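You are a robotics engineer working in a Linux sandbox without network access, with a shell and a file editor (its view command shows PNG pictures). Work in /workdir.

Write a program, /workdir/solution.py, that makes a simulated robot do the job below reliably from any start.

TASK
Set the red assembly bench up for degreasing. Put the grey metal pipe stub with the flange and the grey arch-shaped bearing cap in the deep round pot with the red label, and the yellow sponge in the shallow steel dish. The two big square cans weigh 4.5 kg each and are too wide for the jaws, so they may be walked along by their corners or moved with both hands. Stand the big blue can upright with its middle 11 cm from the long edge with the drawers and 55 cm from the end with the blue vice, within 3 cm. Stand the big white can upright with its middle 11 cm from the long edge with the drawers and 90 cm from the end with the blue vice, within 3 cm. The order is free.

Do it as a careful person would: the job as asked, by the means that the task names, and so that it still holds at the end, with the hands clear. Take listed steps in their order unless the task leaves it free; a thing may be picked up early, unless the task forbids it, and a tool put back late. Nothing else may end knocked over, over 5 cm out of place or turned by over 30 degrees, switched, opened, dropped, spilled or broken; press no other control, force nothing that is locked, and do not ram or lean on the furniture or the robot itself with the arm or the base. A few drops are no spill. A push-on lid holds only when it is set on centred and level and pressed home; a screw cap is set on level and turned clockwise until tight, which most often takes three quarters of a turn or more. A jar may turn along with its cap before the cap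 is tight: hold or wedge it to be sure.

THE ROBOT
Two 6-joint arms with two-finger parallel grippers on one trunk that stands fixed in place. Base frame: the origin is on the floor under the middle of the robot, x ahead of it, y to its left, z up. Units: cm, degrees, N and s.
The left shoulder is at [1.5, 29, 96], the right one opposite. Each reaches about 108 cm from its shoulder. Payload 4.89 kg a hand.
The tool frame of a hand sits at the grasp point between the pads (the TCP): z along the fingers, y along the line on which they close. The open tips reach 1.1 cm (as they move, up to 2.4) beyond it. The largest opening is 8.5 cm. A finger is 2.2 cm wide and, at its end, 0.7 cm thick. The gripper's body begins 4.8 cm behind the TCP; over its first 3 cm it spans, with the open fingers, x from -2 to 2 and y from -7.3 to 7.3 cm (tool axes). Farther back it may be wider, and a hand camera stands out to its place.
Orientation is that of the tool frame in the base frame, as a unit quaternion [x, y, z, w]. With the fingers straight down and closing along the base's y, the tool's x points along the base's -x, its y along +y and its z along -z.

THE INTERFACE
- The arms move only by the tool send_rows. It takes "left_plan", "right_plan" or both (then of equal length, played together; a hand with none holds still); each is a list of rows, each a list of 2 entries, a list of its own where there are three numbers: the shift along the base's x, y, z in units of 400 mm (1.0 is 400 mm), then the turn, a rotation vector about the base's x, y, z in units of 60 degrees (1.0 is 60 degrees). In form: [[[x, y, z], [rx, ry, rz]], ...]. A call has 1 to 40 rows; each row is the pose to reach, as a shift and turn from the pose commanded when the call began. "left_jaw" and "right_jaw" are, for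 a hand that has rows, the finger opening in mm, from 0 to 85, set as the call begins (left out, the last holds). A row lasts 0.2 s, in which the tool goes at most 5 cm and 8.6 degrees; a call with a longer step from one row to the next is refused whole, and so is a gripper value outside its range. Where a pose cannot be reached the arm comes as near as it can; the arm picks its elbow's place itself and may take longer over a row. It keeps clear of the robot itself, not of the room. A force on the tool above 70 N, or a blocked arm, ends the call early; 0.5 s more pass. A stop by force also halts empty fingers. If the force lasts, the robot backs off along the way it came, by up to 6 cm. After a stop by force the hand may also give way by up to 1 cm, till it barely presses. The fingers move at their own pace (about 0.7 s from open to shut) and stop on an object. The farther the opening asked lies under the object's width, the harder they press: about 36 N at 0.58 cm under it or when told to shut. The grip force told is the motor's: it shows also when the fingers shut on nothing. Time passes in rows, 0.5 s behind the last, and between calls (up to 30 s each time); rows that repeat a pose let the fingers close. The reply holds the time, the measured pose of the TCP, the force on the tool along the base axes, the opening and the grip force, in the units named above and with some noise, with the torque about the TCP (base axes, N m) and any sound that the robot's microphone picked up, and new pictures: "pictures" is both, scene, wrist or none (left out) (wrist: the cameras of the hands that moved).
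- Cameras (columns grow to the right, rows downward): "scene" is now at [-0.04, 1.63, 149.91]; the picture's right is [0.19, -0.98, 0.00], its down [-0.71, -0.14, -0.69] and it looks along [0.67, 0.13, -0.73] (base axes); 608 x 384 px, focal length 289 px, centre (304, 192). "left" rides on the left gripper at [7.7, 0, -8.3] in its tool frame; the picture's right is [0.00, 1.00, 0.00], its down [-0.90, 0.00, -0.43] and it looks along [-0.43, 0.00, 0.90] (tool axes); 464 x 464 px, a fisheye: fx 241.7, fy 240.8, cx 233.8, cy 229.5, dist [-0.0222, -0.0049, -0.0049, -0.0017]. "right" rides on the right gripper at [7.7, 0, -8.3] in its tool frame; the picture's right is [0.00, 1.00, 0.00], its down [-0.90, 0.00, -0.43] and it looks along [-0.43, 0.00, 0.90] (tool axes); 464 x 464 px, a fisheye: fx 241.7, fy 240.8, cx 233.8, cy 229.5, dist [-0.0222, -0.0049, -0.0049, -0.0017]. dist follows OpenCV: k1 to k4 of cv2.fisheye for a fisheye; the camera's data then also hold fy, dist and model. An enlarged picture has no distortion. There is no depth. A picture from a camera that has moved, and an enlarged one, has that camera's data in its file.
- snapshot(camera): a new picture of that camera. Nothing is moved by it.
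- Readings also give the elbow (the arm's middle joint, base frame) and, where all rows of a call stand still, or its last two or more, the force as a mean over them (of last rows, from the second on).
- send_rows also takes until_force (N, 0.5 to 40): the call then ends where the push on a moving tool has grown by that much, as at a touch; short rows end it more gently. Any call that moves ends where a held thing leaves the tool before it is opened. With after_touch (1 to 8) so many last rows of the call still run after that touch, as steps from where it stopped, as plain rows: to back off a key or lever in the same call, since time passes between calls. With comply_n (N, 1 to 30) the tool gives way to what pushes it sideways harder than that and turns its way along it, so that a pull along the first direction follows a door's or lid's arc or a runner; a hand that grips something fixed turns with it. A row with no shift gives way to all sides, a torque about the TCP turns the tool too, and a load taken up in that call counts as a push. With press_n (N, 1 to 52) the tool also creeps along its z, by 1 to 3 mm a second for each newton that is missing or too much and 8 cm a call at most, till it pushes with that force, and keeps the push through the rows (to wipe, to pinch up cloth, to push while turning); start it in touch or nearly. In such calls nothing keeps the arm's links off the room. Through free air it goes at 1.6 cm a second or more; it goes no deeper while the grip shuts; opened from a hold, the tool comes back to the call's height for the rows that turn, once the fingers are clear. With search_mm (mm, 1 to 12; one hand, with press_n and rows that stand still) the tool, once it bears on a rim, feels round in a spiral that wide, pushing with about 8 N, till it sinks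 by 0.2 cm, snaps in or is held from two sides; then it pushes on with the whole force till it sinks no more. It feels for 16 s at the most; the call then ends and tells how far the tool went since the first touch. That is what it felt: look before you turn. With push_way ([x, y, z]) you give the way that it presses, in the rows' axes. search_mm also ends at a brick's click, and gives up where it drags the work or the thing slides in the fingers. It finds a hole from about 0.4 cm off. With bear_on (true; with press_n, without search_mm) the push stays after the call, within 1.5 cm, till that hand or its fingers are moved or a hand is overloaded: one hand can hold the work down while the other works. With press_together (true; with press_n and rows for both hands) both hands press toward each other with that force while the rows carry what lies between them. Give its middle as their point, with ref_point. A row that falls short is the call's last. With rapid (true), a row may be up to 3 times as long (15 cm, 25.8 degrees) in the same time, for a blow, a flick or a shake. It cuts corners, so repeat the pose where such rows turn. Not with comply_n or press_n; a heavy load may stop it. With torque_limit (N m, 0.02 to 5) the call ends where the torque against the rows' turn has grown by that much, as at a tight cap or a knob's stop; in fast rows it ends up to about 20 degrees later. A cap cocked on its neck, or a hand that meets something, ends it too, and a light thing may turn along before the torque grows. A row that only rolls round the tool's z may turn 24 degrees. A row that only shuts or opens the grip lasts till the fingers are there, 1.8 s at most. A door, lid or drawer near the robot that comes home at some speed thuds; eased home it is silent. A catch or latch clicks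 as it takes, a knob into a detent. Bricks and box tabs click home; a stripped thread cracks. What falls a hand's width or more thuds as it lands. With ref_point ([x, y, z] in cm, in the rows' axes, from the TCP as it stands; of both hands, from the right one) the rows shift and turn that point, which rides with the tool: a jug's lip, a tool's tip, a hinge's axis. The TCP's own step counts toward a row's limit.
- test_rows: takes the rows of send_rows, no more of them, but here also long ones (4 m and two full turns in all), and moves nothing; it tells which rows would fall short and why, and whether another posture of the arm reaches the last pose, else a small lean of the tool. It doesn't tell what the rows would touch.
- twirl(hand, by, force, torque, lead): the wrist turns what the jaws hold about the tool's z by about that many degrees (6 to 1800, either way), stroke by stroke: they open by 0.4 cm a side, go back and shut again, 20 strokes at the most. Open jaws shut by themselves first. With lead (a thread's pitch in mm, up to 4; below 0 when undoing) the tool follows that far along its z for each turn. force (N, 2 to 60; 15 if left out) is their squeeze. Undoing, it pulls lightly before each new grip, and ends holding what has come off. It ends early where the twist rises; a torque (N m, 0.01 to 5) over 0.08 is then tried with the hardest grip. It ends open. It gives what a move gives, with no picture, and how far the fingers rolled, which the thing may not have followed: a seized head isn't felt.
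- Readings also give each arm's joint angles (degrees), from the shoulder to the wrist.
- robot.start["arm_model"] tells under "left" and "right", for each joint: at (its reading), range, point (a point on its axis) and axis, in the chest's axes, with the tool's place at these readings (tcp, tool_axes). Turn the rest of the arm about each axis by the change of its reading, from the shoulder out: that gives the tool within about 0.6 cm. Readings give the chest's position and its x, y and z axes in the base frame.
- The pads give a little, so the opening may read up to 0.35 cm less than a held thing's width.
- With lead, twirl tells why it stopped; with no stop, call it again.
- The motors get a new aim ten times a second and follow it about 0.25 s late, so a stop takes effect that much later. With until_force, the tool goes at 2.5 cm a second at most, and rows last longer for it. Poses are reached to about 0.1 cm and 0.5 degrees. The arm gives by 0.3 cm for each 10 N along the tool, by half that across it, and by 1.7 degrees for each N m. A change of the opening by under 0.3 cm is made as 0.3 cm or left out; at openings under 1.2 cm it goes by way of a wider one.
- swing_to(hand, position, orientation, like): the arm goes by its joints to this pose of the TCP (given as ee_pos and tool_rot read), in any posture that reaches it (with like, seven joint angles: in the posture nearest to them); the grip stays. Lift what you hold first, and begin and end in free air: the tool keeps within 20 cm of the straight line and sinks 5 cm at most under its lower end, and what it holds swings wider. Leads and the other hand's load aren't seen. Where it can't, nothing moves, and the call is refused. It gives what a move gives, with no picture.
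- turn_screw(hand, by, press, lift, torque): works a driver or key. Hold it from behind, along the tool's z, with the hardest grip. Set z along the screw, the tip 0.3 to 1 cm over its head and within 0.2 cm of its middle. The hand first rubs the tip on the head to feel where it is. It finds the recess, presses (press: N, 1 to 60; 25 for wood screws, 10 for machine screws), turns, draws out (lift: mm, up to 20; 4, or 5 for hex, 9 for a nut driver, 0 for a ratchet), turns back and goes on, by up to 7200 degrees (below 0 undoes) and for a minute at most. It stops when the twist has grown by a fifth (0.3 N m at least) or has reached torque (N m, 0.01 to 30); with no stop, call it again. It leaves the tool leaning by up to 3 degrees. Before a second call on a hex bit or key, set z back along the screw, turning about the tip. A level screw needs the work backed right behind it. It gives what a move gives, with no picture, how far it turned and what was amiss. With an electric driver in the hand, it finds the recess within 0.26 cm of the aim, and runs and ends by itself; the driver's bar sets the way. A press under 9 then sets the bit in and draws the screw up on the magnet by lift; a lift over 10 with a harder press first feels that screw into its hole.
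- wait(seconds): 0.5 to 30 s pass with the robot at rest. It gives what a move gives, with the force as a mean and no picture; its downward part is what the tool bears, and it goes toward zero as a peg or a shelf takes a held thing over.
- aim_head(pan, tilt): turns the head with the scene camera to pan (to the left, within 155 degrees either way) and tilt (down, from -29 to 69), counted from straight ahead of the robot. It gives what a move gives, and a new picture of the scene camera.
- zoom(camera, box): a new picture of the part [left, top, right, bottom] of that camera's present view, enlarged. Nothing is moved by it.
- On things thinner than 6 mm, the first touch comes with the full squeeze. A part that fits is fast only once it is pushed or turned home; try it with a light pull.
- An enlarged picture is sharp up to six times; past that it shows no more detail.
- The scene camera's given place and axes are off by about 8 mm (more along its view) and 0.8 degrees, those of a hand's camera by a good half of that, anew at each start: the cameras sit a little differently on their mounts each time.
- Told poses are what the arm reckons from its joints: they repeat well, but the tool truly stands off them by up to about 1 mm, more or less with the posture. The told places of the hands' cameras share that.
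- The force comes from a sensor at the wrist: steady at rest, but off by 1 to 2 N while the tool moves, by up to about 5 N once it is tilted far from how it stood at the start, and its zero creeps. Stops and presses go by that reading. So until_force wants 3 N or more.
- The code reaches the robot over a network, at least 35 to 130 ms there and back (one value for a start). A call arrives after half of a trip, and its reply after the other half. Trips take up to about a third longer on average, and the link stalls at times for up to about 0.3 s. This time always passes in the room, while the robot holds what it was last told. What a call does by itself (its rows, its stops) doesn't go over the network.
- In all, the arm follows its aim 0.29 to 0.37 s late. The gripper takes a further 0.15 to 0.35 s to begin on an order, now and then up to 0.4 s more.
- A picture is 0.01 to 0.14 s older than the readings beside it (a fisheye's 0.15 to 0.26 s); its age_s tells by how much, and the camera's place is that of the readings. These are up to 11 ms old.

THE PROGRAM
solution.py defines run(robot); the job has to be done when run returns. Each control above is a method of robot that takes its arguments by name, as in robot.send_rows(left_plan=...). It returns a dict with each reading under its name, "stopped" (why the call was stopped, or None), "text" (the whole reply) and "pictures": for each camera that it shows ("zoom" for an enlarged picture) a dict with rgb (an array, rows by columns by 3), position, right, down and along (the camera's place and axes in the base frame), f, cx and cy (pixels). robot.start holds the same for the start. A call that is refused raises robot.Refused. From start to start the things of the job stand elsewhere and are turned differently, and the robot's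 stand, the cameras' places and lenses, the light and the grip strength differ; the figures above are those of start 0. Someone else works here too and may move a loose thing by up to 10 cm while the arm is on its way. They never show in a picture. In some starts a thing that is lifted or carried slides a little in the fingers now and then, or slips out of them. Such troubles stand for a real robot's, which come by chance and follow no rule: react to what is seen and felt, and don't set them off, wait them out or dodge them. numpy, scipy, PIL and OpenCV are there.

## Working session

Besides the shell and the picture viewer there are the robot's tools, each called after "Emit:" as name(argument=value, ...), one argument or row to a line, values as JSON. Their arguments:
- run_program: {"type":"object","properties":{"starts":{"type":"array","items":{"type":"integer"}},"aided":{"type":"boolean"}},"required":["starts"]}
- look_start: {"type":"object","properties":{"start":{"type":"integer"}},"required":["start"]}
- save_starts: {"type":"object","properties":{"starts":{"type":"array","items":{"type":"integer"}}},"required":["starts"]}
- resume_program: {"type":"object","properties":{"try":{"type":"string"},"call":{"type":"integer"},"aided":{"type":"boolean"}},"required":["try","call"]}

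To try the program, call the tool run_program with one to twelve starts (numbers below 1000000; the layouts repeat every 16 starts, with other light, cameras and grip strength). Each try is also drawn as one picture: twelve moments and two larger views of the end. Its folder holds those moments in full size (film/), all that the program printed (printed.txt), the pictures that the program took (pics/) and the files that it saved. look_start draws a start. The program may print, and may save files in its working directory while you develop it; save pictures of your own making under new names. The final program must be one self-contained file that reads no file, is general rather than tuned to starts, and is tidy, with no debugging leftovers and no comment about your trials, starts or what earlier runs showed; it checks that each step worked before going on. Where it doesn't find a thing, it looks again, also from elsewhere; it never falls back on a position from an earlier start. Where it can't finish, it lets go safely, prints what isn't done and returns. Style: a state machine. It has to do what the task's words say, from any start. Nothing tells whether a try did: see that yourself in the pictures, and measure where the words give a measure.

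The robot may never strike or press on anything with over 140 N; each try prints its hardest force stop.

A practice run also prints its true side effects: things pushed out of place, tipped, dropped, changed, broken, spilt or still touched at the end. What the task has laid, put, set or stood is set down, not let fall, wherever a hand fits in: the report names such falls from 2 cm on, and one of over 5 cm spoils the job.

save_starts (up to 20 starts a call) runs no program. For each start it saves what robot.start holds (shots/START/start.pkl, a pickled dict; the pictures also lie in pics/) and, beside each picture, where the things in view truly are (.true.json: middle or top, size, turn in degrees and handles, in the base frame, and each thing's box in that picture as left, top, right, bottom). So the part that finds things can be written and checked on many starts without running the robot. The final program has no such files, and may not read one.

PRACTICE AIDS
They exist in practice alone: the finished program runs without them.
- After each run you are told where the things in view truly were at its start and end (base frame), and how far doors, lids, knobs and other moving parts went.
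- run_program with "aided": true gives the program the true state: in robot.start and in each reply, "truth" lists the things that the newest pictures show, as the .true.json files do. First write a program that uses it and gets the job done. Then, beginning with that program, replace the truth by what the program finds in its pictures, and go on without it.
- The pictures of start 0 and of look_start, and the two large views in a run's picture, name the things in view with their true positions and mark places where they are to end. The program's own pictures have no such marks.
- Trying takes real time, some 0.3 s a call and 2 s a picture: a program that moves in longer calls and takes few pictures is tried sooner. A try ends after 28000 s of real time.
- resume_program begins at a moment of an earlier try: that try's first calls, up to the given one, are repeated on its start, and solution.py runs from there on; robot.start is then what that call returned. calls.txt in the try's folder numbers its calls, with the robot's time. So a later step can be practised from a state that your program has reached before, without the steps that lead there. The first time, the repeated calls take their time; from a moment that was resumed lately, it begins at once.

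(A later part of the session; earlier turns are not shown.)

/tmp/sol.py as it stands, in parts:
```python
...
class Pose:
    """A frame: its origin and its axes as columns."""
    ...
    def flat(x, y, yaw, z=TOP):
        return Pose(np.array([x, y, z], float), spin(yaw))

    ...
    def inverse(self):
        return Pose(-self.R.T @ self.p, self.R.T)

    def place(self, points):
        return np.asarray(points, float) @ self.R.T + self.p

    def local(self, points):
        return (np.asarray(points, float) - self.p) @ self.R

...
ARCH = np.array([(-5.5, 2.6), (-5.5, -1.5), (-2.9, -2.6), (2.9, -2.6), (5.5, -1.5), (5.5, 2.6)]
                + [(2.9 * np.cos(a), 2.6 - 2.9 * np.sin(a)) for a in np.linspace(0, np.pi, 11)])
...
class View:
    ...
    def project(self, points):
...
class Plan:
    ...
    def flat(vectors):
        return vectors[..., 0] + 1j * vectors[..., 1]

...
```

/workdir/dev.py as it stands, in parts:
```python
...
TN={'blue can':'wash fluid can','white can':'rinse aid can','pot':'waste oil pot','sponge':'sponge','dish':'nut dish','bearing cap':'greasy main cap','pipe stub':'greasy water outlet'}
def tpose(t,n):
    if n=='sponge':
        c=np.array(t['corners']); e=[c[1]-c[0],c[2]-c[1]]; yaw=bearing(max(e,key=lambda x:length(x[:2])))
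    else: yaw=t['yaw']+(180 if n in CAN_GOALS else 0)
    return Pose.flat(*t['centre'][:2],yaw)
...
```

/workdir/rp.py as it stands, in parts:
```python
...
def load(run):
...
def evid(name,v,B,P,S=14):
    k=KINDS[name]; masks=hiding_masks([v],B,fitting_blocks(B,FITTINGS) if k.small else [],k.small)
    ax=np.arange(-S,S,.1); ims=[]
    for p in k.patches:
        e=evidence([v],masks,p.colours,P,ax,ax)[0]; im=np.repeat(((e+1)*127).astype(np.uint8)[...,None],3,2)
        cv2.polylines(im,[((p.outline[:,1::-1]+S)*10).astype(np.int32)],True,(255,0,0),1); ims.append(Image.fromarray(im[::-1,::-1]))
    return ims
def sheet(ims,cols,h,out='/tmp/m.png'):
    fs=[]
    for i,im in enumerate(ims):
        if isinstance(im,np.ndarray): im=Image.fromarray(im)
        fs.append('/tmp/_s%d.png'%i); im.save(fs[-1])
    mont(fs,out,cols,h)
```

Emit:
run_program(
  starts=[1,2,3,4,5,6],
  aided=true,
)

```text
start 1: the program ran to its end; ended at 291 s after 107 calls; force stops 0; side effects: none; picture: runs/017_start1/film.png
truly, at the start (base frame, cm): greasy water outlet middle [56.0, -3.6, 91.0], turned -13.0 degrees; waste oil pot middle [78.1, 49.4, 96.5], turned 69.0 degrees; greasy main cap middle [55.2, 14.2, 89.1], turned 74.0 degrees; sponge middle [85.7, -34.1, 89.6]; nut dish middle [59.8, -36.7, 89.2], turned -174.0 degrees; wash fluid can middle [78.2, 22.4, 99.7], turned -180.0 degrees; assembly bench top top [87.0, -25.0, 88.0], turned -90.0 degrees; rinse aid can middle [75.9, -11.1, 99.7], turned -180.0 degrees
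truly, at the end (base frame, cm): greasy water outlet middle [77.6, 50.2, 93.6], turned -59.0 degrees; waste oil pot middle [78.1, 49.4, 96.5], turned 69.0 degrees; sponge middle [59.5, -36.7, 89.9]; nut dish middle [59.8, -36.7, 89.2], turned -174.0 degrees; wash fluid can middle [63.0, 20.7, 99.7], turned 175.0 degrees; assembly bench top top [87.0, -25.0, 88.0], turned -90.0 degrees; rinse aid can middle [63.4, -15.0, 99.7], turned -174.0 degrees; blue vice screw middle [48.7, 63.5, 96.1], turned to 864.0 degrees (shut 0.0, open 5760.0)
truly, parts that move: vacuum tester clamp slides from 0 (shut) to 71 (open) mm: 0 at the start, 0 to 0 on the way, 0 at the end; blanking clamp lever turns from 0 (shut) to 90 (open) degrees: 0 at the start, 0 to 0 on the way, 0 at the end; sprung blanking pad slides from 0 (shut) to 9 (open) mm: -0 at the start, -0 to -0 on the way, -0 at the end; vacuum pump switch turns from 0 (shut) to 90 (open) degrees: 0 at the start, 0 to 0 on the way, 0 at the end; blue vice jaw slides from 0 (shut) to 80 (open) mm: 12 at the start, 12 to 12 on the way, 12 at the end; blue vice screw turns from 0 (shut) to 5760 (open) degrees: 864 at the start, 864 to 864 on the way, 864 at the end; torque zero key slides from 0 (shut) to 4 (open) mm: -0 at the start, -0 to -0 on the way, -0 at the end; packer lever turns from 0 (shut) to 80 (open) degrees: -0 at the start, -0 to -0 on the way, -0 at the end

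start 2: the program ran to its end; ended at 385 s after 149 calls; force stops 0; side effects: none; picture: runs/017_start2/film.png
truly, at the start (base frame, cm): greasy water outlet middle [58.2, 10.5, 91.0], turned -37.0 degrees; waste oil pot middle [78.5, 49.7, 96.5], turned 106.0 degrees; greasy main cap middle [59.7, 26.8, 89.1], turned 146.0 degrees; sponge middle [63.5, -18.1, 89.6]; nut dish middle [84.0, -26.3, 89.2], turned -14.0 degrees; wash fluid can middle [78.2, 8.0, 99.7], turned -180.0 degrees; assembly bench top top [87.0, -25.0, 88.0], turned -90.0 degrees; rinse aid can middle [84.5, -7.0, 99.7], turned -180.0 degrees
truly, at the end (base frame, cm): greasy water outlet middle [59.9, 12.0, 91.0], turned -28.0 degrees; waste oil pot middle [78.5, 49.7, 96.5], turned 105.0 degrees; greasy main cap middle [59.9, -2.1, 89.1], turned 152.0 degrees; sponge middle [83.9, -26.5, 89.9]; nut dish middle [84.1, -26.8, 89.2], turned -12.0 degrees; wash fluid can middle [78.2, 8.0, 99.7], turned -180.0 degrees; assembly bench top top [87.0, -25.0, 88.0], turned -90.0 degrees; rinse aid can middle [62.2, -15.1, 99.7], turned -179.0 degrees; blue vice screw middle [48.8, 63.5, 96.1], turned to 864.0 degrees (shut 0.0, open 5760.0)
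truly, parts that move: vacuum tester clamp slides from 0 (shut) to 71 (open) mm: 0 at the start, 0 to 0 on the way, 0 at the end; blanking clamp lever turns from 0 (shut) to 90 (open) degrees: 0 at the start, 0 to 0 on the way, 0 at the end; sprung blanking pad slides from 0 (shut) to 9 (open) mm: -0 at the start, -0 to -0 on the way, -0 at the end; blue vice jaw slides from 0 (shut) to 80 (open) mm: 12 at the start, 12 to 12 on the way, 12 at the end; blue vice screw turns from 0 (shut) to 5760 (open) degrees: 864 at the start, 864 to 864 on the way, 864 at the end; vacuum pump switch turns from 0 (shut) to 90 (open) degrees: 0 at the start, 0 to 0 on the way, 0 at the end; packer lever turns from 0 (shut) to 80 (open) degrees: -0 at the start, -0 to -0 on the way, -0 at the end; heater start key slides from 0 (shut) to 4 (open) mm: -0 at the start, -0 to -0 on the way, -0 at the end
set_down: the bearing cap met something on its way down
carry: the pot is not where it was
carry: the pot is not where it was
carry: the pot is not where it was
carry: the pot is not where it was
carry: the pot is not where it was
carry: the pot is not where it was
carry: the pot is not where it was
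carry: the pot is not where it was
carry: the pot is not where it was
carry: the pot is not where it was
carry: the pot is not where it was
carry: the pot is not where it was
carry: the pot is not where it was
carry: the pot is not where it was
Not done: the bearing cap.
Not done: the pipe stub.
Not done: the blue can.

start 3: the program ran to its end; ended at 563 s after 241 calls; force stops 0; side effects: none; picture: runs/017_start3/film.png
truly, at the start (base frame, cm): greasy water outlet middle [68.1, -1.8, 91.0], turned -167.0 degrees; waste oil pot middle [86.9, 62.5, 96.5], turned -4.0 degrees; greasy main cap middle [61.6, 25.8, 89.1], turned -71.0 degrees; sponge middle [74.4, -44.4, 89.6]; nut dish middle [62.6, -42.7, 89.2], turned 94.0 degrees; wash fluid can middle [79.0, 12.0, 99.7], turned -180.0 degrees; assembly bench top top [92.0, -30.0, 88.0], turned -90.0 degrees; rinse aid can middle [86.2, -3.2, 99.7], turned -180.0 degrees
truly, at the end (base frame, cm): greasy water outlet middle [65.0, -4.2, 91.0], turned -115.0 degrees; waste oil pot middle [87.2, 62.5, 96.5], turned -4.0 degrees; greasy main cap middle [89.1, 62.9, 89.5], turned -21.0 degrees; sponge middle [62.6, -42.4, 89.9]; nut dish middle [62.6, -42.7, 89.2], turned 94.0 degrees; wash fluid can middle [68.1, 14.2, 99.7], turned -180.0 degrees; assembly bench top top [92.0, -30.0, 88.0], turned -90.0 degrees; rinse aid can middle [86.2, -3.2, 99.7], turned -180.0 degrees; blue vice screw middle [53.8, 58.5, 96.1], turned to 864.0 degrees (shut 0.0, open 5760.0)
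truly, parts that move: vacuum tester clamp slides from 0 (shut) to 71 (open) mm: 0 at the start, 0 to 0 on the way, 0 at the end; blanking clamp lever turns from 0 (shut) to 90 (open) degrees: 0 at the start, 0 to 0 on the way, 0 at the end; sprung blanking pad slides from 0 (shut) to 9 (open) mm: -0 at the start, -0 to -0 on the way, -0 at the end; vacuum pump switch turns from 0 (shut) to 90 (open) degrees: 0 at the start, 0 to 0 on the way, 0 at the end; blue vice jaw slides from 0 (shut) to 80 (open) mm: 12 at the start, 12 to 12 on the way, 12 at the end; blue vice screw turns from 0 (shut) to 5760 (open) degrees: 864 at the start, 864 to 864 on the way, 864 at the end; torque zero key slides from 0 (shut) to 4 (open) mm: -0 at the start, -0 to -0 on the way, -0 at the end; packer lever turns from 0 (shut) to 80 (open) degrees: -0 at the start, -0 to -0 on the way, -0 at the end
grasp: the bearing cap is not between the fingers
set_down: the bearing cap met something on its way down
carry: stopped in row 13 (left hand): the held thing left the tool; the commanded pose is now the measured one
carry: the pot is not where it was
carry: the pot is not where it was
carry: the pot is not where it was
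carry: the pot is not where it was
carry: the pot is not where it was
carry: the pot is not where it was
carry: the pot is not where it was
approach: the white can is not where it was
approach: the white can is not where it was
approach: the white can is not where it was
approach: the white can is not where it was
approach: the white can is not where it was
approach: the white can is not where it was
Not done: the pipe stub.
Not done: the white can.

start 4: the simulator could not run this start; take another

start 5: the program ran to its end; ended at 339 s after 134 calls; force stops 0; side effects: none; picture: runs/017_start5/film.png
truly, at the start (base frame, cm): greasy water outlet middle [62.5, 20.1, 91.0], turned 64.0 degrees; waste oil pot middle [82.4, 36.9, 96.5], turned -79.0 degrees; greasy main cap middle [64.8, 48.5, 89.1], turned -36.0 degrees; sponge middle [71.8, -37.6, 89.6]; nut dish middle [58.6, -39.9, 89.2], turned 77.0 degrees; wash fluid can middle [75.5, -1.4, 99.7], turned -180.0 degrees; rinse aid can middle [76.6, -21.3, 99.7], turned -180.0 degrees
truly, at the end (base frame, cm): greasy water outlet middle [82.7, 36.3, 93.6], turned 119.0 degrees; waste oil pot middle [82.4, 36.9, 96.5], turned -79.0 degrees; sponge middle [58.6, -39.9, 89.9]; nut dish middle [58.6, -39.9, 89.2], turned 77.0 degrees; wash fluid can middle [63.1, 14.2, 99.7], turned 106.0 degrees; rinse aid can middle [63.7, -20.1, 99.7], turned -169.0 degrees; blue vice screw middle [48.7, 58.5, 96.1], turned to 864.0 degrees (shut 0.0, open 5760.0)
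truly, parts that move: vacuum tester clamp slides from 0 (shut) to 71 (open) mm: 0 at the start, 0 to 0 on the way, 0 at the end; blanking clamp lever turns from 0 (shut) to 90 (open) degrees: 0 at the start, 0 to 0 on the way, 0 at the end; sprung blanking pad slides from 0 (shut) to 9 (open) mm: -0 at the start, -0 to -0 on the way, -0 at the end; vacuum pump switch turns from 0 (shut) to 90 (open) degrees: 0 at the start, 0 to 0 on the way, 0 at the end; blue vice jaw slides from 0 (shut) to 80 (open) mm: 12 at the start, 12 to 12 on the way, 12 at the end; blue vice screw turns from 0 (shut) to 5760 (open) degrees: 864 at the start, 864 to 864 on the way, 864 at the end; torque zero key slides from 0 (shut) to 4 (open) mm: -0 at the start, -0 to -0 on the way, -0 at the end; bearing packer cone slides from 0 (shut) to 62 (open) mm: -0 at the start, -0 to -0 on the way, -0 at the end

start 6: the program ran to its end; ended at 359 s after 141 calls; force stops 0; side effects: none; picture: runs/017_start6/film.png
truly, at the start (base frame, cm): greasy water outlet middle [40.9, -49.1, 91.0], turned -6.0 degrees; waste oil pot middle [82.3, -17.7, 96.5], turned -57.0 degrees; greasy main cap middle [57.0, -30.7, 89.1], turned -92.0 degrees; sponge middle [44.0, -84.5, 89.6]; nut dish middle [22.5, -76.6, 89.2], turned -100.0 degrees; wash fluid can middle [61.0, -57.9, 99.7], turned 135.0 degrees; assembly bench top top [43.8, -86.3, 88.0], turned -135.0 degrees; rinse aid can middle [53.2, -71.4, 99.7], turned 135.0 degrees
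truly, at the end (base frame, cm): greasy water outlet middle [61.8, -38.4, 91.0], turned -6.0 degrees; waste oil pot middle [82.3, -17.7, 96.5], turned -57.0 degrees; greasy main cap middle [64.1, -27.8, 89.1], turned -16.0 degrees; sponge middle [22.3, -76.5, 89.9]; nut dish middle [22.5, -76.6, 89.2], turned -100.0 degrees; wash fluid can middle [61.0, -57.9, 99.7], turned 135.0 degrees; assembly bench top top [43.8, -86.3, 88.0], turned -135.0 degrees; rinse aid can middle [33.6, -62.0, 99.7], turned 151.0 degrees
truly, parts that move: blue vice jaw slides from 0 (shut) to 80 (open) mm: 12 at the start, 12 to 12 on the way, 12 at the end; blue vice screw turns from 0 (shut) to 5760 (open) degrees: 864 at the start, 864 to 864 on the way, 864 at the end; vacuum tester clamp slides from 0 (shut) to 71 (open) mm: 0 at the start, 0 to 0 on the way, 0 at the end; sprung blanking pad slides from 0 (shut) to 9 (open) mm: -0 at the start, -0 to -0 on the way, -0 at the end; blanking clamp lever turns from 0 (shut) to 90 (open) degrees: 0 at the start, 0 to 0 on the way, 0 at the end; torque zero key slides from 0 (shut) to 4 (open) mm: -0 at the start, -0 to -0 on the way, -0 at the end; packer lever turns from 0 (shut) to 80 (open) degrees: -0 at the start, -0 to -0 on the way, -0 at the end; heater start key slides from 0 (shut) to 4 (open) mm: -0 at the start, -0 to -0 on the way, -0 at the end
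carry: the pot is not where it was
carry: the pot is not where it was
carry: the pot is not where it was
carry: the pot is not where it was
carry: the pot is not where it was
carry: the pot is not where it was
carry: the pot is not where it was
carry: the pot is not where it was
carry: the pot is not where it was
carry: the pot is not where it was
carry: the pot is not where it was
carry: the pot is not where it was
carry: the pot is not where it was
carry: the pot is not where it was
carry: the pot is not where it was
grasp: the pipe stub is not between the fingers
walk: stopped in row 4 (right hand): the held thing left the tool; the commanded pose is now the measured one
Not done: the bearing cap.
Not done: the pipe stub.
Not done: the blue can.
```

```bash
cd /workdir; cat > tr.sh <<'E'
#!/bin/bash
# tr.sh run from to : compact trace between call numbers
awk -v a=$2 -v b=$3 '{ if (match($0,/#[0-9]+/)) n=substr($0,RSTART+1,RLENGTH-1)+0; if (n>=a && n<=b) print }' runs/$1*/trace.txt | sed -E "s/ T \[[^]]*\]//; s/\{'camera': '([lr])[a-z]*'\}/\1/; s/'(until_force|left_jaw|right_jaw)'/\1/g; s/stopped in row/ST/; s/\((left|right) hand\): //; s/the force on the tool changed.*/touch/; s/; the commanded.*//; s/  +/ /g" | cut -c1-${4:-150}
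E
chmod +x tr.sh; ./tr.sh 017_start2 16 42; echo; ./tr.sh 017_start3 16 75
```

```text
 #16 t36 r n13 [32.0, -51.94, 133.91] F [-0.1, 0.4, 0.2] w 8.52 0.1 
 #17 t39 l n13 {left_jaw: 50.0} [60.84, 27.81, 116.68] F [-0.2, 0.5, 0.5] w 5.04 0.0 
 #18 snapshot l
 locate bearing cap 1 0.93 [59.74 26.86] 145 err [0.04 0.06]
 locate pipe stub 1 0.59 [58.06 9.75] 109 err [-0.14 -0.75]
STATE grasp bearing cap
 #19 t51 l n26 {until_force: 8} [60.7, 27.84, 90.89] F [-1.0, 0.7, 1.3] w 5.04 0.1 
 #20 snapshot l
 locate bearing cap 1 0.90 [59.71 26.97] 147 err [0.01 0.17]
 #21 t53 l n3 {left_jaw: 0} [60.69, 27.83, 90.86] F [-1.4, -0.1, 1.0] w 2.52 33.5 
STATE lift bearing cap
 #22 t56 l n14 [60.74, 27.77, 117.35] F [0.0, 0.2, -7.1] w 2.52 33.5 
STATE carry bearing cap
 #23 t60 l n13 [77.34, 48.0, 117.25] F [-0.5, 0.0, -5.2] w 2.52 33.6 
 #24 t61 l n2 [78.64, 49.54, 117.23] F [0.0, 0.3, -6.6] w 2.48 33.9 
 #25 snapshot l
 locate pot 1 0.47 [78.47 49.48] -0 err [-0.03 -0.22]
 #26 t63 l n3 [78.5, 49.43, 117.3] F [0.3, 0.3, -6.7] w 2.48 34.3 
STATE set_down bearing cap
 #27 t74 l n27 {until_force: 6} [78.46, 49.3, 92.73] F [0.2, -0.1, -5.8] w 2.48 34.1 ST 27 touch
 !! Setback('the bearing cap met something on its way down')
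STATE recover bearing cap
 #28 t78 l n14 [78.46, 49.36, 117.33] F [0.8, 0.4, -6.8] w 2.44 33.9 
STATE carry bearing cap
 #29 snapshot l
 locate pot 1 0.37 [78.21 48.98] -0 err [-0.29 -0.72]
 !! Setback('the pot is not where it was')
STATE recover bearing cap
STATE carry bearing cap
 #30 snapshot l
 locate pot 1 0.35 [78.21 48.98] -0 err [-0.29 -0.72]
 !! Setback('the pot is not where it was')
STATE recover bearing cap
STATE carry bearing cap
 #31 snapshot l
 locate pot 1 0.37 [78.21 48.98] -0 err [-0.29 -0.72]
 !! Setback('the pot is not where it was')
STATE recover bearing cap
STATE carry bearing cap
 #32 snapshot l
 locate pot 1 0.37 [78.21 48.98] -0 err [-0.29 -0.72]
 !! Setback('the pot is not where it was')
STATE recover bearing cap
STATE carry bearing cap
 #33 snapshot l
 locate pot 1 0.38 [78.21 48.98] -0 err [-0.29 -0.72]
 !! Setback('the pot is not where it was')
STATE recover bearing cap
STATE carry bearing cap
 #34 snapshot l
 locate pot 1 0.37 [78.21 48.98] -0 err [-0.29 -0.72]
 !! Setback('the pot is not where it was')
STATE recover bearing cap
STATE carry bearing cap
 #35 t86 l n15 [62.01, 1.09, 117.38] F [0.5, 0.5, -6.3] w 2.44 33.8 
 #36 t87 l n2 [60.97, -2.11, 117.31] F [0.2, 0.1, -6.9] w 2.44 33.9 
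 #37 snapshot l
 locate sponge 1 0.27 [ 62.44 -21.13] 147 err [-1.06 -3.03]
 locate dish 1 0.24 [ 70.3 -34.11] 94 err [-13.7 -7.81]
 locate pipe stub 1 0.85 [58.36 10.66] 141 err [0.16 0.16]
STATE set_down bearing cap
 #38 t98 l n27 {until_force: 6} [60.96, -2.07, 92.77] F [0.1, 0.7, -6.4] w 2.44 33.3 ST 27 touch
STATE release bearing cap
 #39 t100 l n3 {left_jaw: 37.0} [60.97, -2.07, 92.76] F [-0.9, 0.8, 0.5] w 3.72 0.1 
 #40 t100 l n1 [60.97, -2.03, 94.11] F [0.4, 0.7, 0.2] w 3.72 0.0 
 #41 t104 l n13 [60.88, -2.14, 117.33] F [0.0, 0.6, 0.6] w 3.72 0.1 
STATE inspect bearing cap
STATE search bearing cap
 #42 t105 l n5 [66.75, -6.93, 123.66] F [-0.1, -0.1, 0.4] w 3.72 0.0 

 #16 t37 l n2 {left_jaw: 50.0} [60.53, 24.97, 116.72] F [0.0, 0.9, 0.0] w 5.04 0.1 
 #17 snapshot l
 locate bearing cap 1 0.90 [61.68 25.69] -71 err [ 0.08 -0.11]
 locate pipe stub 1 0.51 [67.47 -1.65] 28 err [-0.63 0.15]
STATE grasp bearing cap
 #18 t48 l n26 {until_force: 8} [60.48, 25.06, 90.91] F [-0.3, 2.5, 2.1] w 5.04 0.1 
 #19 snapshot l
 locate bearing cap 1 0.52 [63.44 21.79] -93 err [-0.56 2.29]
 !! Setback('the bearing cap is not between the fingers')
STATE recover bearing cap
 #20 t49 l n3 {left_jaw: 50.0} [60.49, 25.05, 90.88] F [-0.5, 2.6, 1.9] w 5.04 0.0 
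 #21 t53 l n13 [60.51, 24.93, 116.67] F [0.8, 0.4, -0.8] w 5.04 0.1 
STATE search bearing cap
 #22 t54 l n4 [64.23, 18.47, 123.65] F [0.3, -0.1, -0.4] w 5.04 0.0 
 #23 snapshot l
 locate blue can 1 0.56 [78.69 12.42] 1 err [-0.31 0.42]
 locate bearing cap 1 0.88 [64.02 19.3 ] -72 err [ 0.02 -0.1 ]
 locate pipe stub 1 0.61 [67.53 -1.76] 25 err [-0.57 0.04]
STATE choose bearing cap
 plan bearing cap left False () cpu 1.3
STATE approach bearing cap
 #24 t59 l n13 {left_jaw: 50.0} [63.4, 18.77, 120.23] F [0.4, -0.2, 0.0] w 5.04 0.0 
 #25 t63 l n14 {left_jaw: 50.0} [62.65, 19.17, 116.74] F [0.5, -0.3, 0.0] w 5.04 0.1 
 #26 snapshot l
 locate bearing cap 1 0.93 [64.17 19.34] -71 err [ 0.17 -0.06]
 locate pipe stub 1 0.62 [68.18 -1.84] 16 err [ 0.08 -0.04]
STATE grasp bearing cap
 #27 t74 l n26 {until_force: 8} [62.85, 19.09, 90.86] F [0.6, -0.9, 0.0] w 5.04 0.1 
 #28 snapshot l
 locate bearing cap 1 0.97 [64.06 19.34] -71 err [ 0.06 -0.06]
 #29 t76 l n3 {left_jaw: 0} [62.82, 19.09, 90.87] F [-0.8, -0.3, 0.6] w 2.56 29.6 
STATE lift bearing cap
 #30 t79 l n14 [62.8, 19.12, 117.28] F [0.6, -0.2, -7.6] w 2.52 29.5 
STATE carry bearing cap
 #31 t85 l n16 [86.97, 62.16, 117.31] F [0.2, -0.9, -6.8] w 2.52 30.0 
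 #32 snapshot l
 locate pot 1 0.39 [86.87 62.43] -0 err [-0.03 -0.07]
STATE set_down bearing cap
 #33 t97 l n27 {until_force: 6} [86.93, 62.32, 93.05] F [0.4, -0.4, -7.3] w 2.48 29.3 ST 27 touch
 !! Setback('the bearing cap met something on its way down')
STATE recover bearing cap
 #34 t100 l n13 [86.92, 62.25, 117.36] F [0.4, -1.0, -7.5] w 2.48 29.8 
STATE carry bearing cap
 #35 snapshot l
 locate pot 1 0.39 [87.99 61.93] -0 err [ 1.09 -0.57]
 #36 t104 l n3 [87.99, 61.76, 117.33] F [0.3, -1.1, -6.6] w 2.48 29.3 
STATE set_down bearing cap
 #37 t114 l n27 {until_force: 6} [88.06, 61.82, 92.93] F [-0.2, -0.4, -6.3] w 2.48 29.6 ST 27 touch
STATE release bearing cap
 #38 t116 l n3 {left_jaw: 37.0} [88.04, 61.85, 93.09] F [0.4, -0.8, 0.1] w 3.72 0.0 
 #39 t117 l n1 [88.03, 61.82, 94.38] F [0.6, -0.8, -0.2] w 3.72 0.0 
 #40 t120 l n13 [88.02, 61.71, 117.26] F [0.8, -0.9, -0.6] w 3.72 0.0 
STATE inspect bearing cap
 #41 t122 l n4 [80.85, 64.69, 121.74] F [0.1, -1.4, 0.2] w 3.72 0.2 
 #42 snapshot l
 locate pot 1 0.84 [87.37 62.43] -0 err [ 0.17 -0.07]
 metal 29.400000000000002
STATE choose bearing cap
 plan pipe stub left False () cpu 0.4
STATE approach pipe stub
 #43 t126 l n13 {left_jaw: 70.0} [73.05, 23.54, 118.25] F [0.3, -0.6, 0.0] w 7.03 0.0 
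 #44 t128 l n9 {left_jaw: 70.0} [68.25, -1.82, 116.18] F [1.0, 0.0, -0.2] w 7.03 0.0 
 #45 snapshot l
 locate pipe stub 1 0.85 [68.17 -1.94] 13 err [ 0.07 -0.14]
STATE grasp pipe stub
 #46 t138 l n24 {until_force: 8} [68.3, -1.83, 93.47] F [0.7, 0.1, 0.1] w 7.03 0.0 
 #47 snapshot l
 locate pipe stub 1 0.59 [67.61 -2.02] 45 err [-0.49 -0.22]
 #48 t140 l n3 {left_jaw: 0} [68.3, -1.83, 93.48] F [0.4, 0.3, 1.0] w 3.4 28.7 
STATE lift pipe stub
 #49 t144 l n14 [68.32, -1.87, 119.91] F [0.0, -0.7, -2.8] w 3.4 28.7 
STATE carry pipe stub
 #50 t148 l n21 [80.79, 39.95, 119.97] F [0.2, -1.0, 0.6] w 0.0 21.8 ST 13 the held thing left the tool
 text: heard: thud
 !! Setback('ST 13 the held thing left the tool
STATE recover pipe stub
 #51 t149 l n3 {left_jaw: 43.0} [80.81, 39.98, 119.93] F [0.5, -1.0, 0.2] w 4.28 0.1 
STATE search pipe stub
 #52 t151 l n4 [87.72, 45.43, 123.67] F [0.2, -1.3, 0.1] w 4.28 0.0 
 #53 snapshot l
 locate pot 1 0.53 [86.99 61.81] -0 err [-0.21 -0.69]
 locate pipe stub 1 0.87 [81.44 29.48] 57 err [ 0.14 -0.02]
STATE choose pipe stub
 plan pipe stub left False () cpu 0.3
STATE approach pipe stub
 #54 t153 l n7 {left_jaw: 70.0} [81.61, 29.7, 116.35] F [0.9, -0.4, 0.2] w 7.08 0.1 
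 #55 snapshot l
 locate pipe stub 1 0.87 [81.54 29.41] 57 err [ 0.24 -0.09]
STATE grasp pipe stub
 #56 t163 l n24 {until_force: 8} [81.73, 29.63, 93.5] F [0.9, -0.7, -0.4] w 7.08 0.1 
 #57 snapshot l
 locate pipe stub 1 0.55 [81.54 29.58] 49 err [0.24 0.08]
 #58 t166 l n3 {left_jaw: 0} [81.72, 29.64, 93.52] F [1.0, -0.3, -0.1] w 3.4 29.8 
STATE lift pipe stub
 #59 t169 l n14 [81.73, 29.65, 119.93] F [0.5, -0.7, -2.7] w 3.4 30.4 
STATE carry pipe stub
 #60 t173 l n13 [85.92, 53.01, 119.98] F [0.4, -1.0, -1.8] w 3.36 29.3 
 #61 t174 l n6 [87.49, 61.93, 119.95] F [0.4, -1.0, -2.5] w 3.36 29.5 
 #62 snapshot l
 locate pot 1 0.19 [83.87 56.2 ] -0 err [-3.33 -6.3 ]
 !! Setback('the pot is not where it was')
STATE recover pipe stub
STATE carry pipe stub
 #63 snapshot l
 locate pot 1 0.18 [85.37 56.95] -0 err [-1.83 -5.55]
 !! Setback('the pot is not where it was')
STATE recover pipe stub
STATE carry pipe stub
 #64 snapshot l
 locate pot 1 0.18 [88.23 60.29] -0 err [ 1.03 -2.21]
 !! Setback('the pot is not where it was')
STATE recover pipe stub
STATE carry pipe stub
 #65 snapshot l
 locate pot 1 0.18 [88.11 60.17] -0 err [ 0.91 -2.33]
 !! Setback('the pot is not where it was')
STATE recover pipe stub
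STATE carry pipe stub
 #66 snapshot l
 locate pot 1 0.18 [88.11 60.17] -0 err [ 0.91 -2.33]
 !! Setback('the pot is not where it was')
STATE recover pipe stub
STATE carry pipe stub
 #67 snapshot l
 locate pot 1 0.18 [88.11 60.17] -0 err [ 0.91 -2.33]
 !! Setback('the pot is not where it was')
STATE recover pipe stub
STATE carry pipe stub
 #68 t180 l n14 [71.83, 16.49, 120.03] F [0.8, -0.3, -2.9] w 3.36 29.9 
 #69 t182 l n7 [65.18, -2.85, 120.0] F [1.1, -0.3, -2.6] w 3.36 30.0 
 #70 snapshot l
 locate white can 1 0.59 [86.15 -3.31] -0 err [-0.05 -0.11]
STATE set_down pipe stub
 #71 t193 l n27 {until_force: 6} [65.11, -2.98, 94.26] F [0.9, -0.3, -2.0] w 3.36 29.8 
 #72 t195 l n9 {until_force: 4} [65.22, -2.98, 93.83] F [0.4, -1.1, -2.3] w 3.36 29.7 ST 5 touch
STATE release pipe stub
 #73 t196 l n3 {left_jaw: 45.0} [65.22, -2.98, 93.84] F [0.7, -0.8, 0.2] w 4.47 0.1 
 #74 t197 l n1 [65.23, -2.98, 95.12] F [0.5, -0.3, -0.2] w 4.47 0.2 
 #75 t200 l n13 [65.14, -2.87, 119.97] F [0.5, -0.1, 0.2] w 4.47 0.0 
STATE inspect pipe stub
STATE search pipe stub
```

```bash
cd /workdir; cat > t5.py <<'E'
from rp import *
ims=[]
B,V,T,out=load('017_start2')
for i in (25,29,37): ims.append(V[i].rgb)
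ims+=evid('pot',V[29],B,tpose(T[29][TN['pot']],'pot')@Pose.flat(0,0,0,0))
B,V,T,out=load('017_start3')
for i in (32,35,62): ims.append(V[i].rgb)
ims+=evid('pot',V[62],B,tpose(T[62][TN['pot']],'pot'))
sheet(ims,4,400)
E
python3 t5.py
```

```text
(no output)
```

View /tmp/m.png

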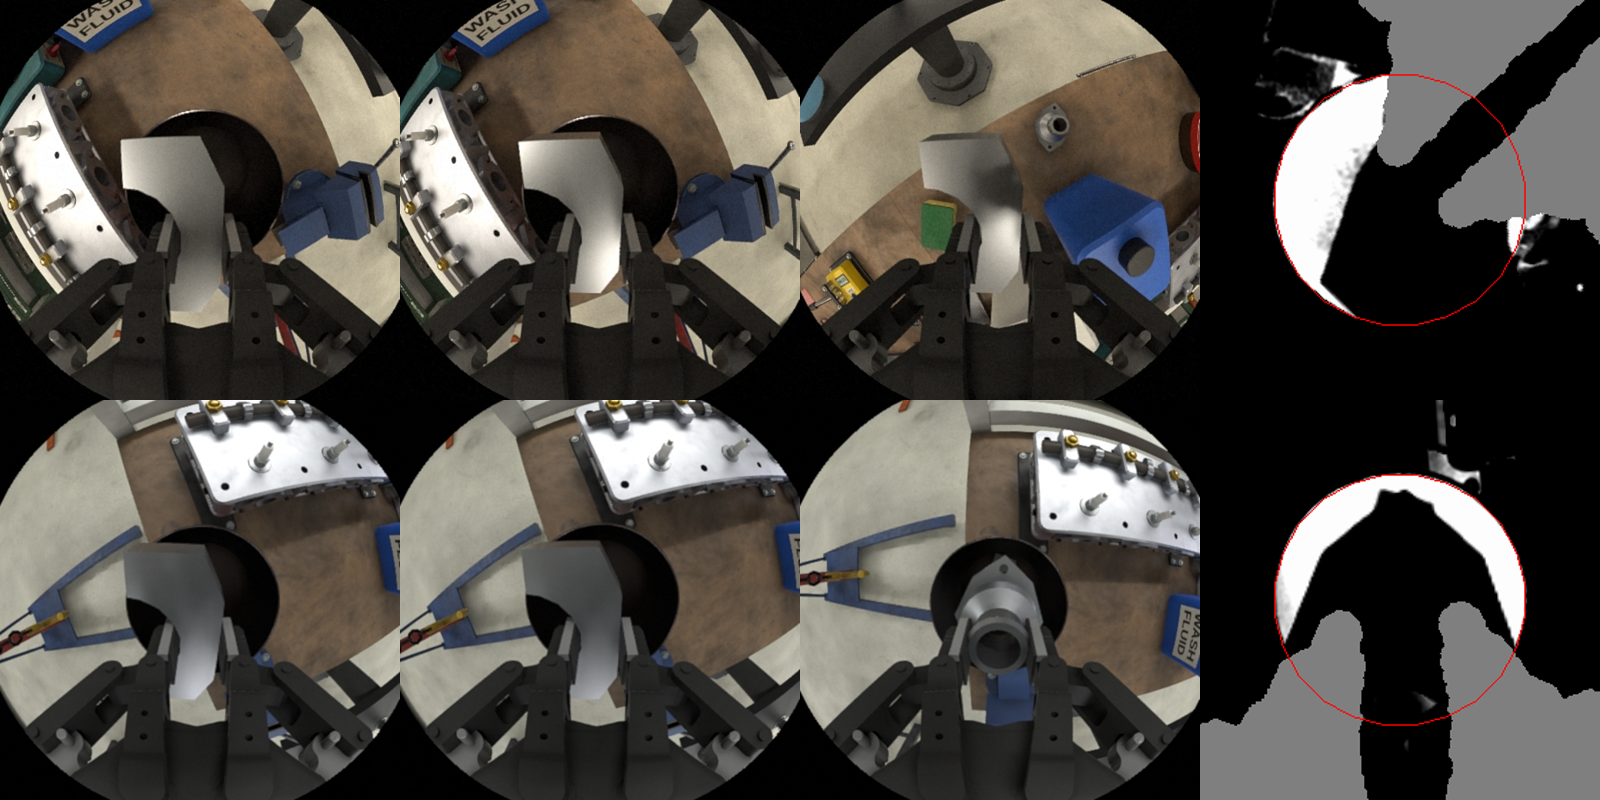

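```bash
cd /workdir; cat > t5.py <<'E'
from rp import *
def tp(r,h='left'): return Pose(np.array(r[h+'_ee_pos']),Rotation.from_quat(r[h+'_tool_rot']).as_matrix())
def draw(v,P):
    S=2; im=cv2.resize(v.rgb,None,fx=S,fy=S,interpolation=cv2.INTER_CUBIC); im=(255*(im/255)**0.7).astype(np.uint8)
    for z,c in ((2.2,(0,255,0)),(0,(255,0,0))):
        A=np.vstack([np.linspace((*a,z),(*b,z),6) for a,b in zip(ARCH,np.roll(ARCH,-1,0))])
        cv2.polylines(im,[((v.project(P.place(A))+.5)*S-.5).astype(np.int32)],True,c,1)
    return im[250:780,220:680]
ims=[]
for run,g,ks in (('017_start2',20,(20,25,29,37)),('017_start3',28,(28,32,35))):
    B,V,T,out=load(run); grip=tp(V[g].reading).inverse()@tpose(T[g][TN['bearing cap']],'bearing cap')
    for k in ks:
        t=T[k][TN['bearing cap']]; E=tp(V[k].reading)@grip
        print(run,k,'true-exp',E.local(t['centre'])-(0,0,1.1),'tilt',t['tilt'],t['foot_top_z'],'exp z %.1f'%E.p[2])
        ims.append(draw(V[k],E))
sheet(ims,4,400)
E
python3 t5.py; grep -h "lift bearing" -A8 runs/017_start[1236]/trace.txt | grep -E "^  #.* t" | cut -c1-150
```

```text
017_start2 20 true-exp [-0. -0. -0.] tilt 0 [88.0, 90.2] exp z 88.0
017_start2 25 true-exp [ 0.   -0.12  0.04] tilt 2 [114.2, 116.7] exp z 114.4
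017_start2 29 true-exp [ 0.26 -0.17 -0.74] tilt 12 [112.6, 117.0] exp z 114.4
017_start2 37 true-exp [ 0.25 -0.12 -0.72] tilt 12 [112.6, 117.0] exp z 114.4
017_start3 28 true-exp [-0.  0. -0.] tilt 0 [88.0, 90.2] exp z 88.0
017_start3 32 true-exp [ 0.09  0.27 -0.33] tilt 16 [112.6, 118.0] exp z 114.5
017_start3 35 true-exp [ 0.27  0.25 -0.47] tilt 12 [112.9, 117.5] exp z 114.6
  #22 t58 l n14  [56.45, 14.21, 117.28] F [-0.2, 0.6, -6.7] T [-0.07, -0.11, 0.01] w 2.54 44.8 
  #23 t62 l n13  [70.61, 37.18, 117.31] F [0.0, 0.3, -6.6] T [-0.11, -0.02, 0.02] w 2.54 45.0 
  #24 t64 l n8  [78.23, 49.55, 117.34] F [-0.1, -0.7, -7.6] T [0.05, 0.03, -0.01] w 2.54 44.8 
  #26 t76 l n27 {'until_force': 6} [77.97, 49.54, 92.03] F [0.1, -0.3, -7.0] T [0.0, 0.06, 0.02] w 2.54 44.6 
  #22 t56 l n14  [60.74, 27.77, 117.35] F [0.0, 0.2, -7.1] T [0.03, -0.07, 0.01] w 2.52 33.5 
  #23 t60 l n13  [77.34, 48.0, 117.25] F [-0.5, 0.0, -5.2] T [0.1, -0.05, 0.02] w 2.52 33.6 
  #24 t61 l n2  [78.64, 49.54, 117.23] F [0.0, 0.3, -6.6] T [0.03, 0.04, 0.0] w 2.48 33.9 
  #26 t63 l n3  [78.5, 49.43, 117.3] F [0.3, 0.3, -6.7] T [0.03, 0.09, 0.01] w 2.48 34.3 
  #30 t79 l n14  [62.8, 19.12, 117.28] F [0.6, -0.2, -7.6] T [0.01, 0.15, -0.01] w 2.52 29.5 
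  #31 t85 l n16  [86.97, 62.16, 117.31] F [0.2, -0.9, -6.8] T [0.07, 0.09, 0.02] w 2.52 30.0 
  #33 t97 l n27 {'until_force': 6} [86.93, 62.32, 93.05] F [0.4, -0.4, -7.3] T [0.03, 0.09, -0.02] w 2.48 29.3 stopped in row 27 (left hand): the forc
  #18 t48 r n14  [55.58, -31.06, 117.24] F [0.5, -0.8, -6.6] T [0.09, 0.12, -0.04] w 2.52 43.6 
  #19 t52 r n10  [82.15, -17.65, 117.28] F [0.5, -1.2, -6.4] T [0.17, 0.15, 0.0] w 2.48 43.8 
  #42 t106 r n14  [64.22, -29.29, 117.24] F [0.8, -0.8, -7.1] T [0.05, 0.09, -0.04] w 2.52 43.5 
  #43 t110 r n13  [78.7, -19.81, 117.35] F [0.6, -1.0, -6.9] T [0.14, 0.17, 0.0] w 2.52 44.0 
  #44 t112 r n4  [82.02, -17.6, 117.35] F [0.6, -0.7, -6.8] T [0.09, 0.16, 0.0] w 2.52 43.7 
```

View /tmp/m.png

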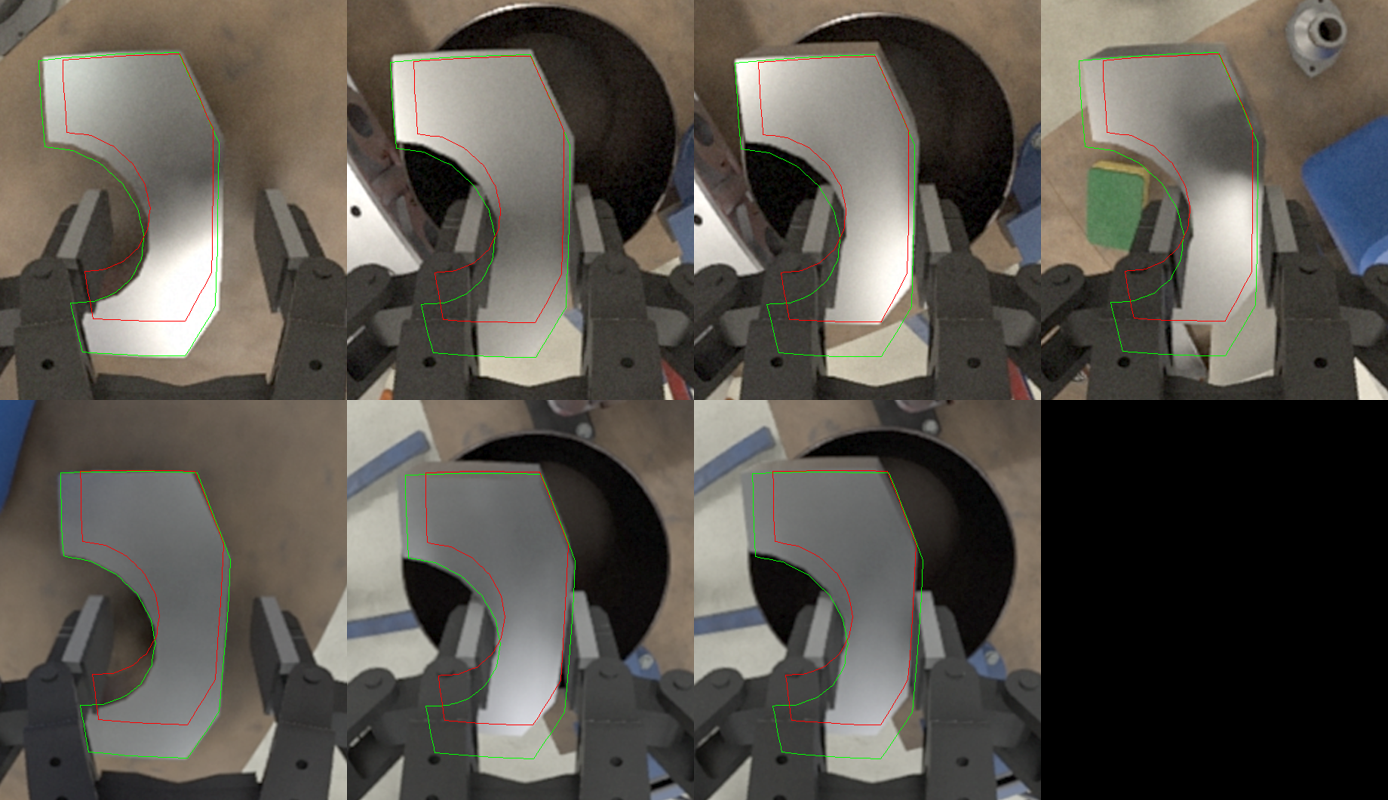

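```bash
cd /workdir; grep -n "approach white" -A14 runs/017_start3/trace.txt | head -24 | cut -c1-140; echo ....; grep -n "not between" -B9 -A12 runs/017_start6/trace.txt | cut -c1-140; echo ...; grep -n "STATE walk" -B8 -A22 runs/017_start6/trace.txt | cut -c1-190 | head -75
```

```text
296:STATE approach white can
297-  #138 t361 l n18  [31.96, 51.92, 134.02] F [0.4, -0.7, -0.2] T [0.13, 0.08, -0.02] w 7.56 0.1 
298-  #139 t366 r n20  [84.2, -14.47, 123.68] F [-0.1, -0.1, -0.7] T [0.05, -0.08, -0.02] w 8.53 0.0 
299-  #140 snapshot {'camera': 'right'}
300-    locate white can 1 0.75 [86.15 -3.31] -0 err [-0.05 -0.11]
301-  #141 t368 r n5 {'right_jaw': 75.0} [81.44, -3.3, 116.27] F [-0.2, -0.6, -0.9] T [0.08, -0.11, 0.02] w 7.52 0.1 
302-  #142 snapshot {'camera': 'right'}
303-  !! Setback('the white can is not where it was')
304-STATE recover white can
305-  #143 t370 r n3 {'right_jaw': 75.0} [81.45, -3.33, 116.27] F [0.3, -1.0, -0.7] T [0.14, -0.03, 0.04] w 7.52 0.1 
306-STATE search white can
307-  #144 t372 r n9  [91.52, -8.73, 123.66] F [-1.6, -0.6, -0.9] T [0.1, -0.27, -0.01] w 7.52 0.0 
308-  #145 snapshot {'camera': 'right'}
309-    locate white can 1 0.89 [86.15 -3.31] -0 err [-0.05 -0.11]
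310-STATE choose white can
--
312:STATE approach white can
313-  #146 t376 r n5  [82.12, -17.68, 123.76] F [0.6, 0.7, -1.1] T [-0.08, 0.04, -0.03] w 7.52 0.1 
314-  #147 snapshot {'camera': 'right'}
315-    locate white can 1 0.77 [85.91 -3.31] -0 err [-0.29 -0.11]
316-  #148 t378 r n6 {'right_jaw': 75.0} [81.15, -3.08, 116.11] F [0.7, -1.6, -1.3] T [0.19, 0.0, 0.06] w 7.52 0.1 
317-  #149 snapshot {'camera': 'right'}
318-  !! Setback('the white can is not where it was')
319-STATE recover white can
....
212-STATE approach pipe stub
213-  #81 t206 r n5 {'right_jaw': 70.0} [53.82, -38.51, 116.31] F [0.6, -0.9, -0.6] T [0.16, 0.08, -0.06] w 7.08 0.0 
214-  #82 snapshot {'camera': 'right'}
215-    locate bearing cap 1 0.94 [ 64.06 -27.94] -18 err [-0.04 -0.14]
216-    locate pipe stub 1 0.86 [ 53.53 -38.5 ] -8 err [ 0.03 -0.1 ]
217-STATE grasp pipe stub
218-  #83 t217 r n24 {'until_force': 8} [53.8, -38.5, 93.44] F [-0.1, -1.5, -0.2] T [0.24, -0.02, -0.06] w 7.08 0.0 
219-  #84 snapshot {'camera': 'right'}
220-    locate pipe stub 1 0.69 [ 61.9  -38.51] -6 err [ 0.1  -0.11]
221:  !! Setback('the pipe stub is not between the fingers')
222-STATE recover pipe stub
223-  #85 t218 r n3 {'right_jaw': 70.0} [53.81, -38.5, 93.46] F [-0.2, -1.6, -0.1] T [0.25, -0.04, -0.07] w 7.08 0.1 
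224-  #86 t221 r n12  [53.78, -38.55, 116.32] F [-0.3, -0.8, 0.1] T [0.12, -0.06, -0.06] w 7.08 0.1 
225-STATE search pipe stub
226-  #87 t223 r n4  [61.13, -39.53, 123.74] F [0.3, -0.4, -0.7] T [0.03, 0.04, -0.01] w 7.08 0.1 
227-  #88 snapshot {'camera': 'right'}
228-    locate blue can 1 0.65 [ 60.8  -58.08] -48 err [-0.2  -0.18]
229-    locate bearing cap 1 0.93 [ 64.21 -28.01] -17 err [ 0.11 -0.21]
230-    locate pipe stub 1 0.86 [ 61.94 -38.67] -6 err [ 0.14 -0.27]
231-STATE choose pipe stub
232-    plan sponge right False () cpu 0.3
233-STATE approach sponge
...
271-  #108 t281 r n9 {'right_jaw': 75.0} [49.89, -68.17, 116.12] F [0.5, -0.9, -0.1] T [0.12, 0.06, 0.01] w 7.52 0.0 
272-  #109 snapshot {'camera': 'right'}
273-    locate white can 1 0.72 [ 53.17 -71.33] -45 err [-0.03  0.07]
274-STATE grasp white can
275-  #110 t284 r n6 {'until_force': 8} [49.98, -68.12, 111.53] F [0.4, -0.8, -0.1] T [0.12, 0.04, 0.02] w 7.52 0.0 
276-  #111 snapshot {'camera': 'right'}
277-    locate white can 1 0.65 [ 53.25 -71.41] -45 err [ 0.05 -0.01]
278-  #112 t286 r n3 {'right_jaw': 0} [49.96, -68.14, 111.55] F [-1.1, -1.9, 0.6] T [0.19, -0.05, -0.04] w 3.88 43.8 
279:STATE walk white can
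280-  #113 t288 r n5  [50.83, -68.67, 111.83] F [-10.2, 20.2, -11.4] T [0.15, 0.45, -0.63] w 3.88 43.5 
281-  #114 t292 r n19  [45.48, -72.95, 112.55] F [-3.9, -10.7, 4.9] T [0.67, 0.09, 0.1] w 3.76 43.4 
282-  #115 t296 r n15  [45.58, -68.5, 112.56] F [11.9, 6.9, 4.0] T [-0.16, 0.2, -0.24] w 3.44 43.9 
283-  #116 t297 r n19  [43.92, -70.84, 112.91] F [0.4, -0.8, 0.6] T [0.1, 0.06, 0.01] w 0.0 22.7 stopped in row 4 (right hand): the held thing left the tool; the commanded pose is now the me
284-  !! Setback('stopped in row 4 (right hand): the held thing left the tool; the commanded pose is now the measured one')
285-STATE recover white can
286-  #117 t300 r n3 {'right_jaw': 49.0} [43.9, -70.81, 112.92] F [0.9, -0.6, -0.4] T [0.06, 0.11, -0.01] w 4.88 0.0 
287-  #118 t301 r n4  [50.04, -68.2, 116.13] F [0.7, -1.2, -0.5] T [0.14, 0.08, 0.01] w 4.88 0.1 
288-STATE search white can
289-  #119 t303 r n5  [53.17, -75.77, 123.65] F [0.1, -0.4, -0.2] T [0.06, 0.02, -0.02] w 4.88 0.1 
290-  #120 snapshot {'camera': 'right'}
291-    locate white can 1 0.81 [ 46.36 -70.36] -35 err [-0.04 -0.06]
292-STATE choose white can
293-    plan white can right False [[-1.0, 24.0], [1.0, -18.0], [1.0, -30.0], [-1.0, 30.0], [1.0, -24.0], [-1.0, 24.0]] cpu 5.3
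294-STATE approach white can
295-  #121 t310 r n4  [45.46, -71.86, 123.74] F [1.0, -1.2, -0.8] T [0.16, 0.15, -0.02] w 4.88 0.1 
296-  #122 snapshot {'camera': 'right'}
297-    locate blue can 1 0.62 [ 61.41 -57.64] -44 err [0.41 0.26]
298-    locate white can 1 0.86 [ 46.29 -70.45] -35 err [-0.11 -0.15]
299-    locate sponge 1 0.77 [ 21.63 -76.77] 79 err [-0.67 -0.27]
300-    locate dish 1 0.68 [ 22.38 -76.69] 79 err [-0.12 -0.09]
301-  #123 t312 r n4 {'right_jaw': 75.0} [42.57, -67.84, 116.11] F [0.3, -1.5, -0.4] T [0.18, 0.03, 0.04] w 7.48 0.0 
302-  #124 snapshot {'camera': 'right'}
303-    locate white can 1 0.72 [ 46.36 -70.36] -35 err [-0.04 -0.06]
304-STATE grasp white can
305-  #125 t315 r n6 {'until_force': 8} [42.69, -67.82, 111.56] F [1.0, -0.8, 0.1] T [0.11, 0.13, 0.0] w 7.48 0.1 
306-  #126 snapshot {'camera': 'right'}
307-    locate white can 1 0.64 [ 46.53 -70.33] -33 err [ 0.13 -0.03]
308-  #127 t318 r n3 {'right_jaw': 0} [42.67, -67.86, 111.58] F [1.0, -1.3, 0.0] T [0.25, 0.07, -0.1] w 3.84 44.0 
309:STATE walk white can
310-  #128 t319 r n5  [43.77, -68.5, 111.81] F [-6.7, 5.5, -11.7] T [-0.22, 0.27, -0.01] w 3.84 43.8 
311-  #129 t323 r n17  [39.89, -72.07, 112.42] F [-0.4, -5.3, -31.1] T [0.01, 0.02, -0.5] w 3.84 44.1 
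312-  #130 t327 r n15  [39.32, -67.89, 112.57] F [-0.7, 4.7, -23.3] T [-0.03, 0.23, 0.26] w 3.88 43.8 
313-  #131 t332 r n19  [41.1, -61.65, 112.56] F [2.4, 6.3, -20.3] T [-0.23, 0.48, 0.22] w 3.84 43.8 
314-  #132 t336 r n19  [34.69, -63.95, 112.54] F [-6.2, -2.9, -19.7] T [0.18, 0.0, -0.29] w 3.84 43.9 
315-  #133 t340 r n17  [35.96, -58.54, 112.47] F [2.6, 6.2, -22.1] T [-0.13, 0.39, 0.27] w 3.84 43.9 
316-  #134 t344 r n17  [30.89, -60.68, 112.51] F [-5.8, -2.9, -20.7] T [0.07, 0.17, -0.35] w 3.84 43.4 
317-  #135 t346 r n5  [29.75, -59.94, 111.93] F [5.6, -6.2, -15.5] T [0.6, -0.15, -0.07] w 3.84 44.0 
318-STATE release white can
319-  #136 t349 r n3 {'right_jaw': 75.0} [29.72, -59.92, 111.94] F [0.3, -0.2, 0.0] T [0.01, 0.04, -0.01] w 7.52 0.1 
320-  #137 t350 r n1  [29.57, -59.8, 112.87] F [0.4, -0.3, -0.5] T [0.04, 0.04, 0.0] w 7.52 0.0 
321-  #138 t351 r n3  [29.75, -59.88, 116.11] F [0.1, -0.5, -1.5] T [0.03, -0.03, 0.0] w 7.52 0.1 
322-STATE inspect white can
323-STATE search white can
324-  #139 t353 r n6  [40.31, -65.66, 123.73] F [0.2, -0.9, -0.8] T [0.14, 0.04, -0.01] w 7.52 0.0 
325-  #140 snapshot {'camera': 'right'}
326-    locate white can 1 0.83 [ 33.6  -62.09] -30 err [ 0.   -0.09]
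327-    locate sponge 1 0.86 [ 21.71 -77.22] 81 err [-0.59 -0.72]
328-    locate dish 1 0.77 [ 22.09 -77.01] 81 err [-0.41 -0.41]
329-    locate pipe stub 1 0.76 [ 61.82 -38.35] -5 err [0.02 0.05]
330-STATE choose white can
331-    plan white can right False [[-1.0, 24.0], [1.0, -18.0], [1.0, -30.0], [-1.0, 30.0], [1.0, -24.0], [-1.0, 24.0]] cpu 3.0
```

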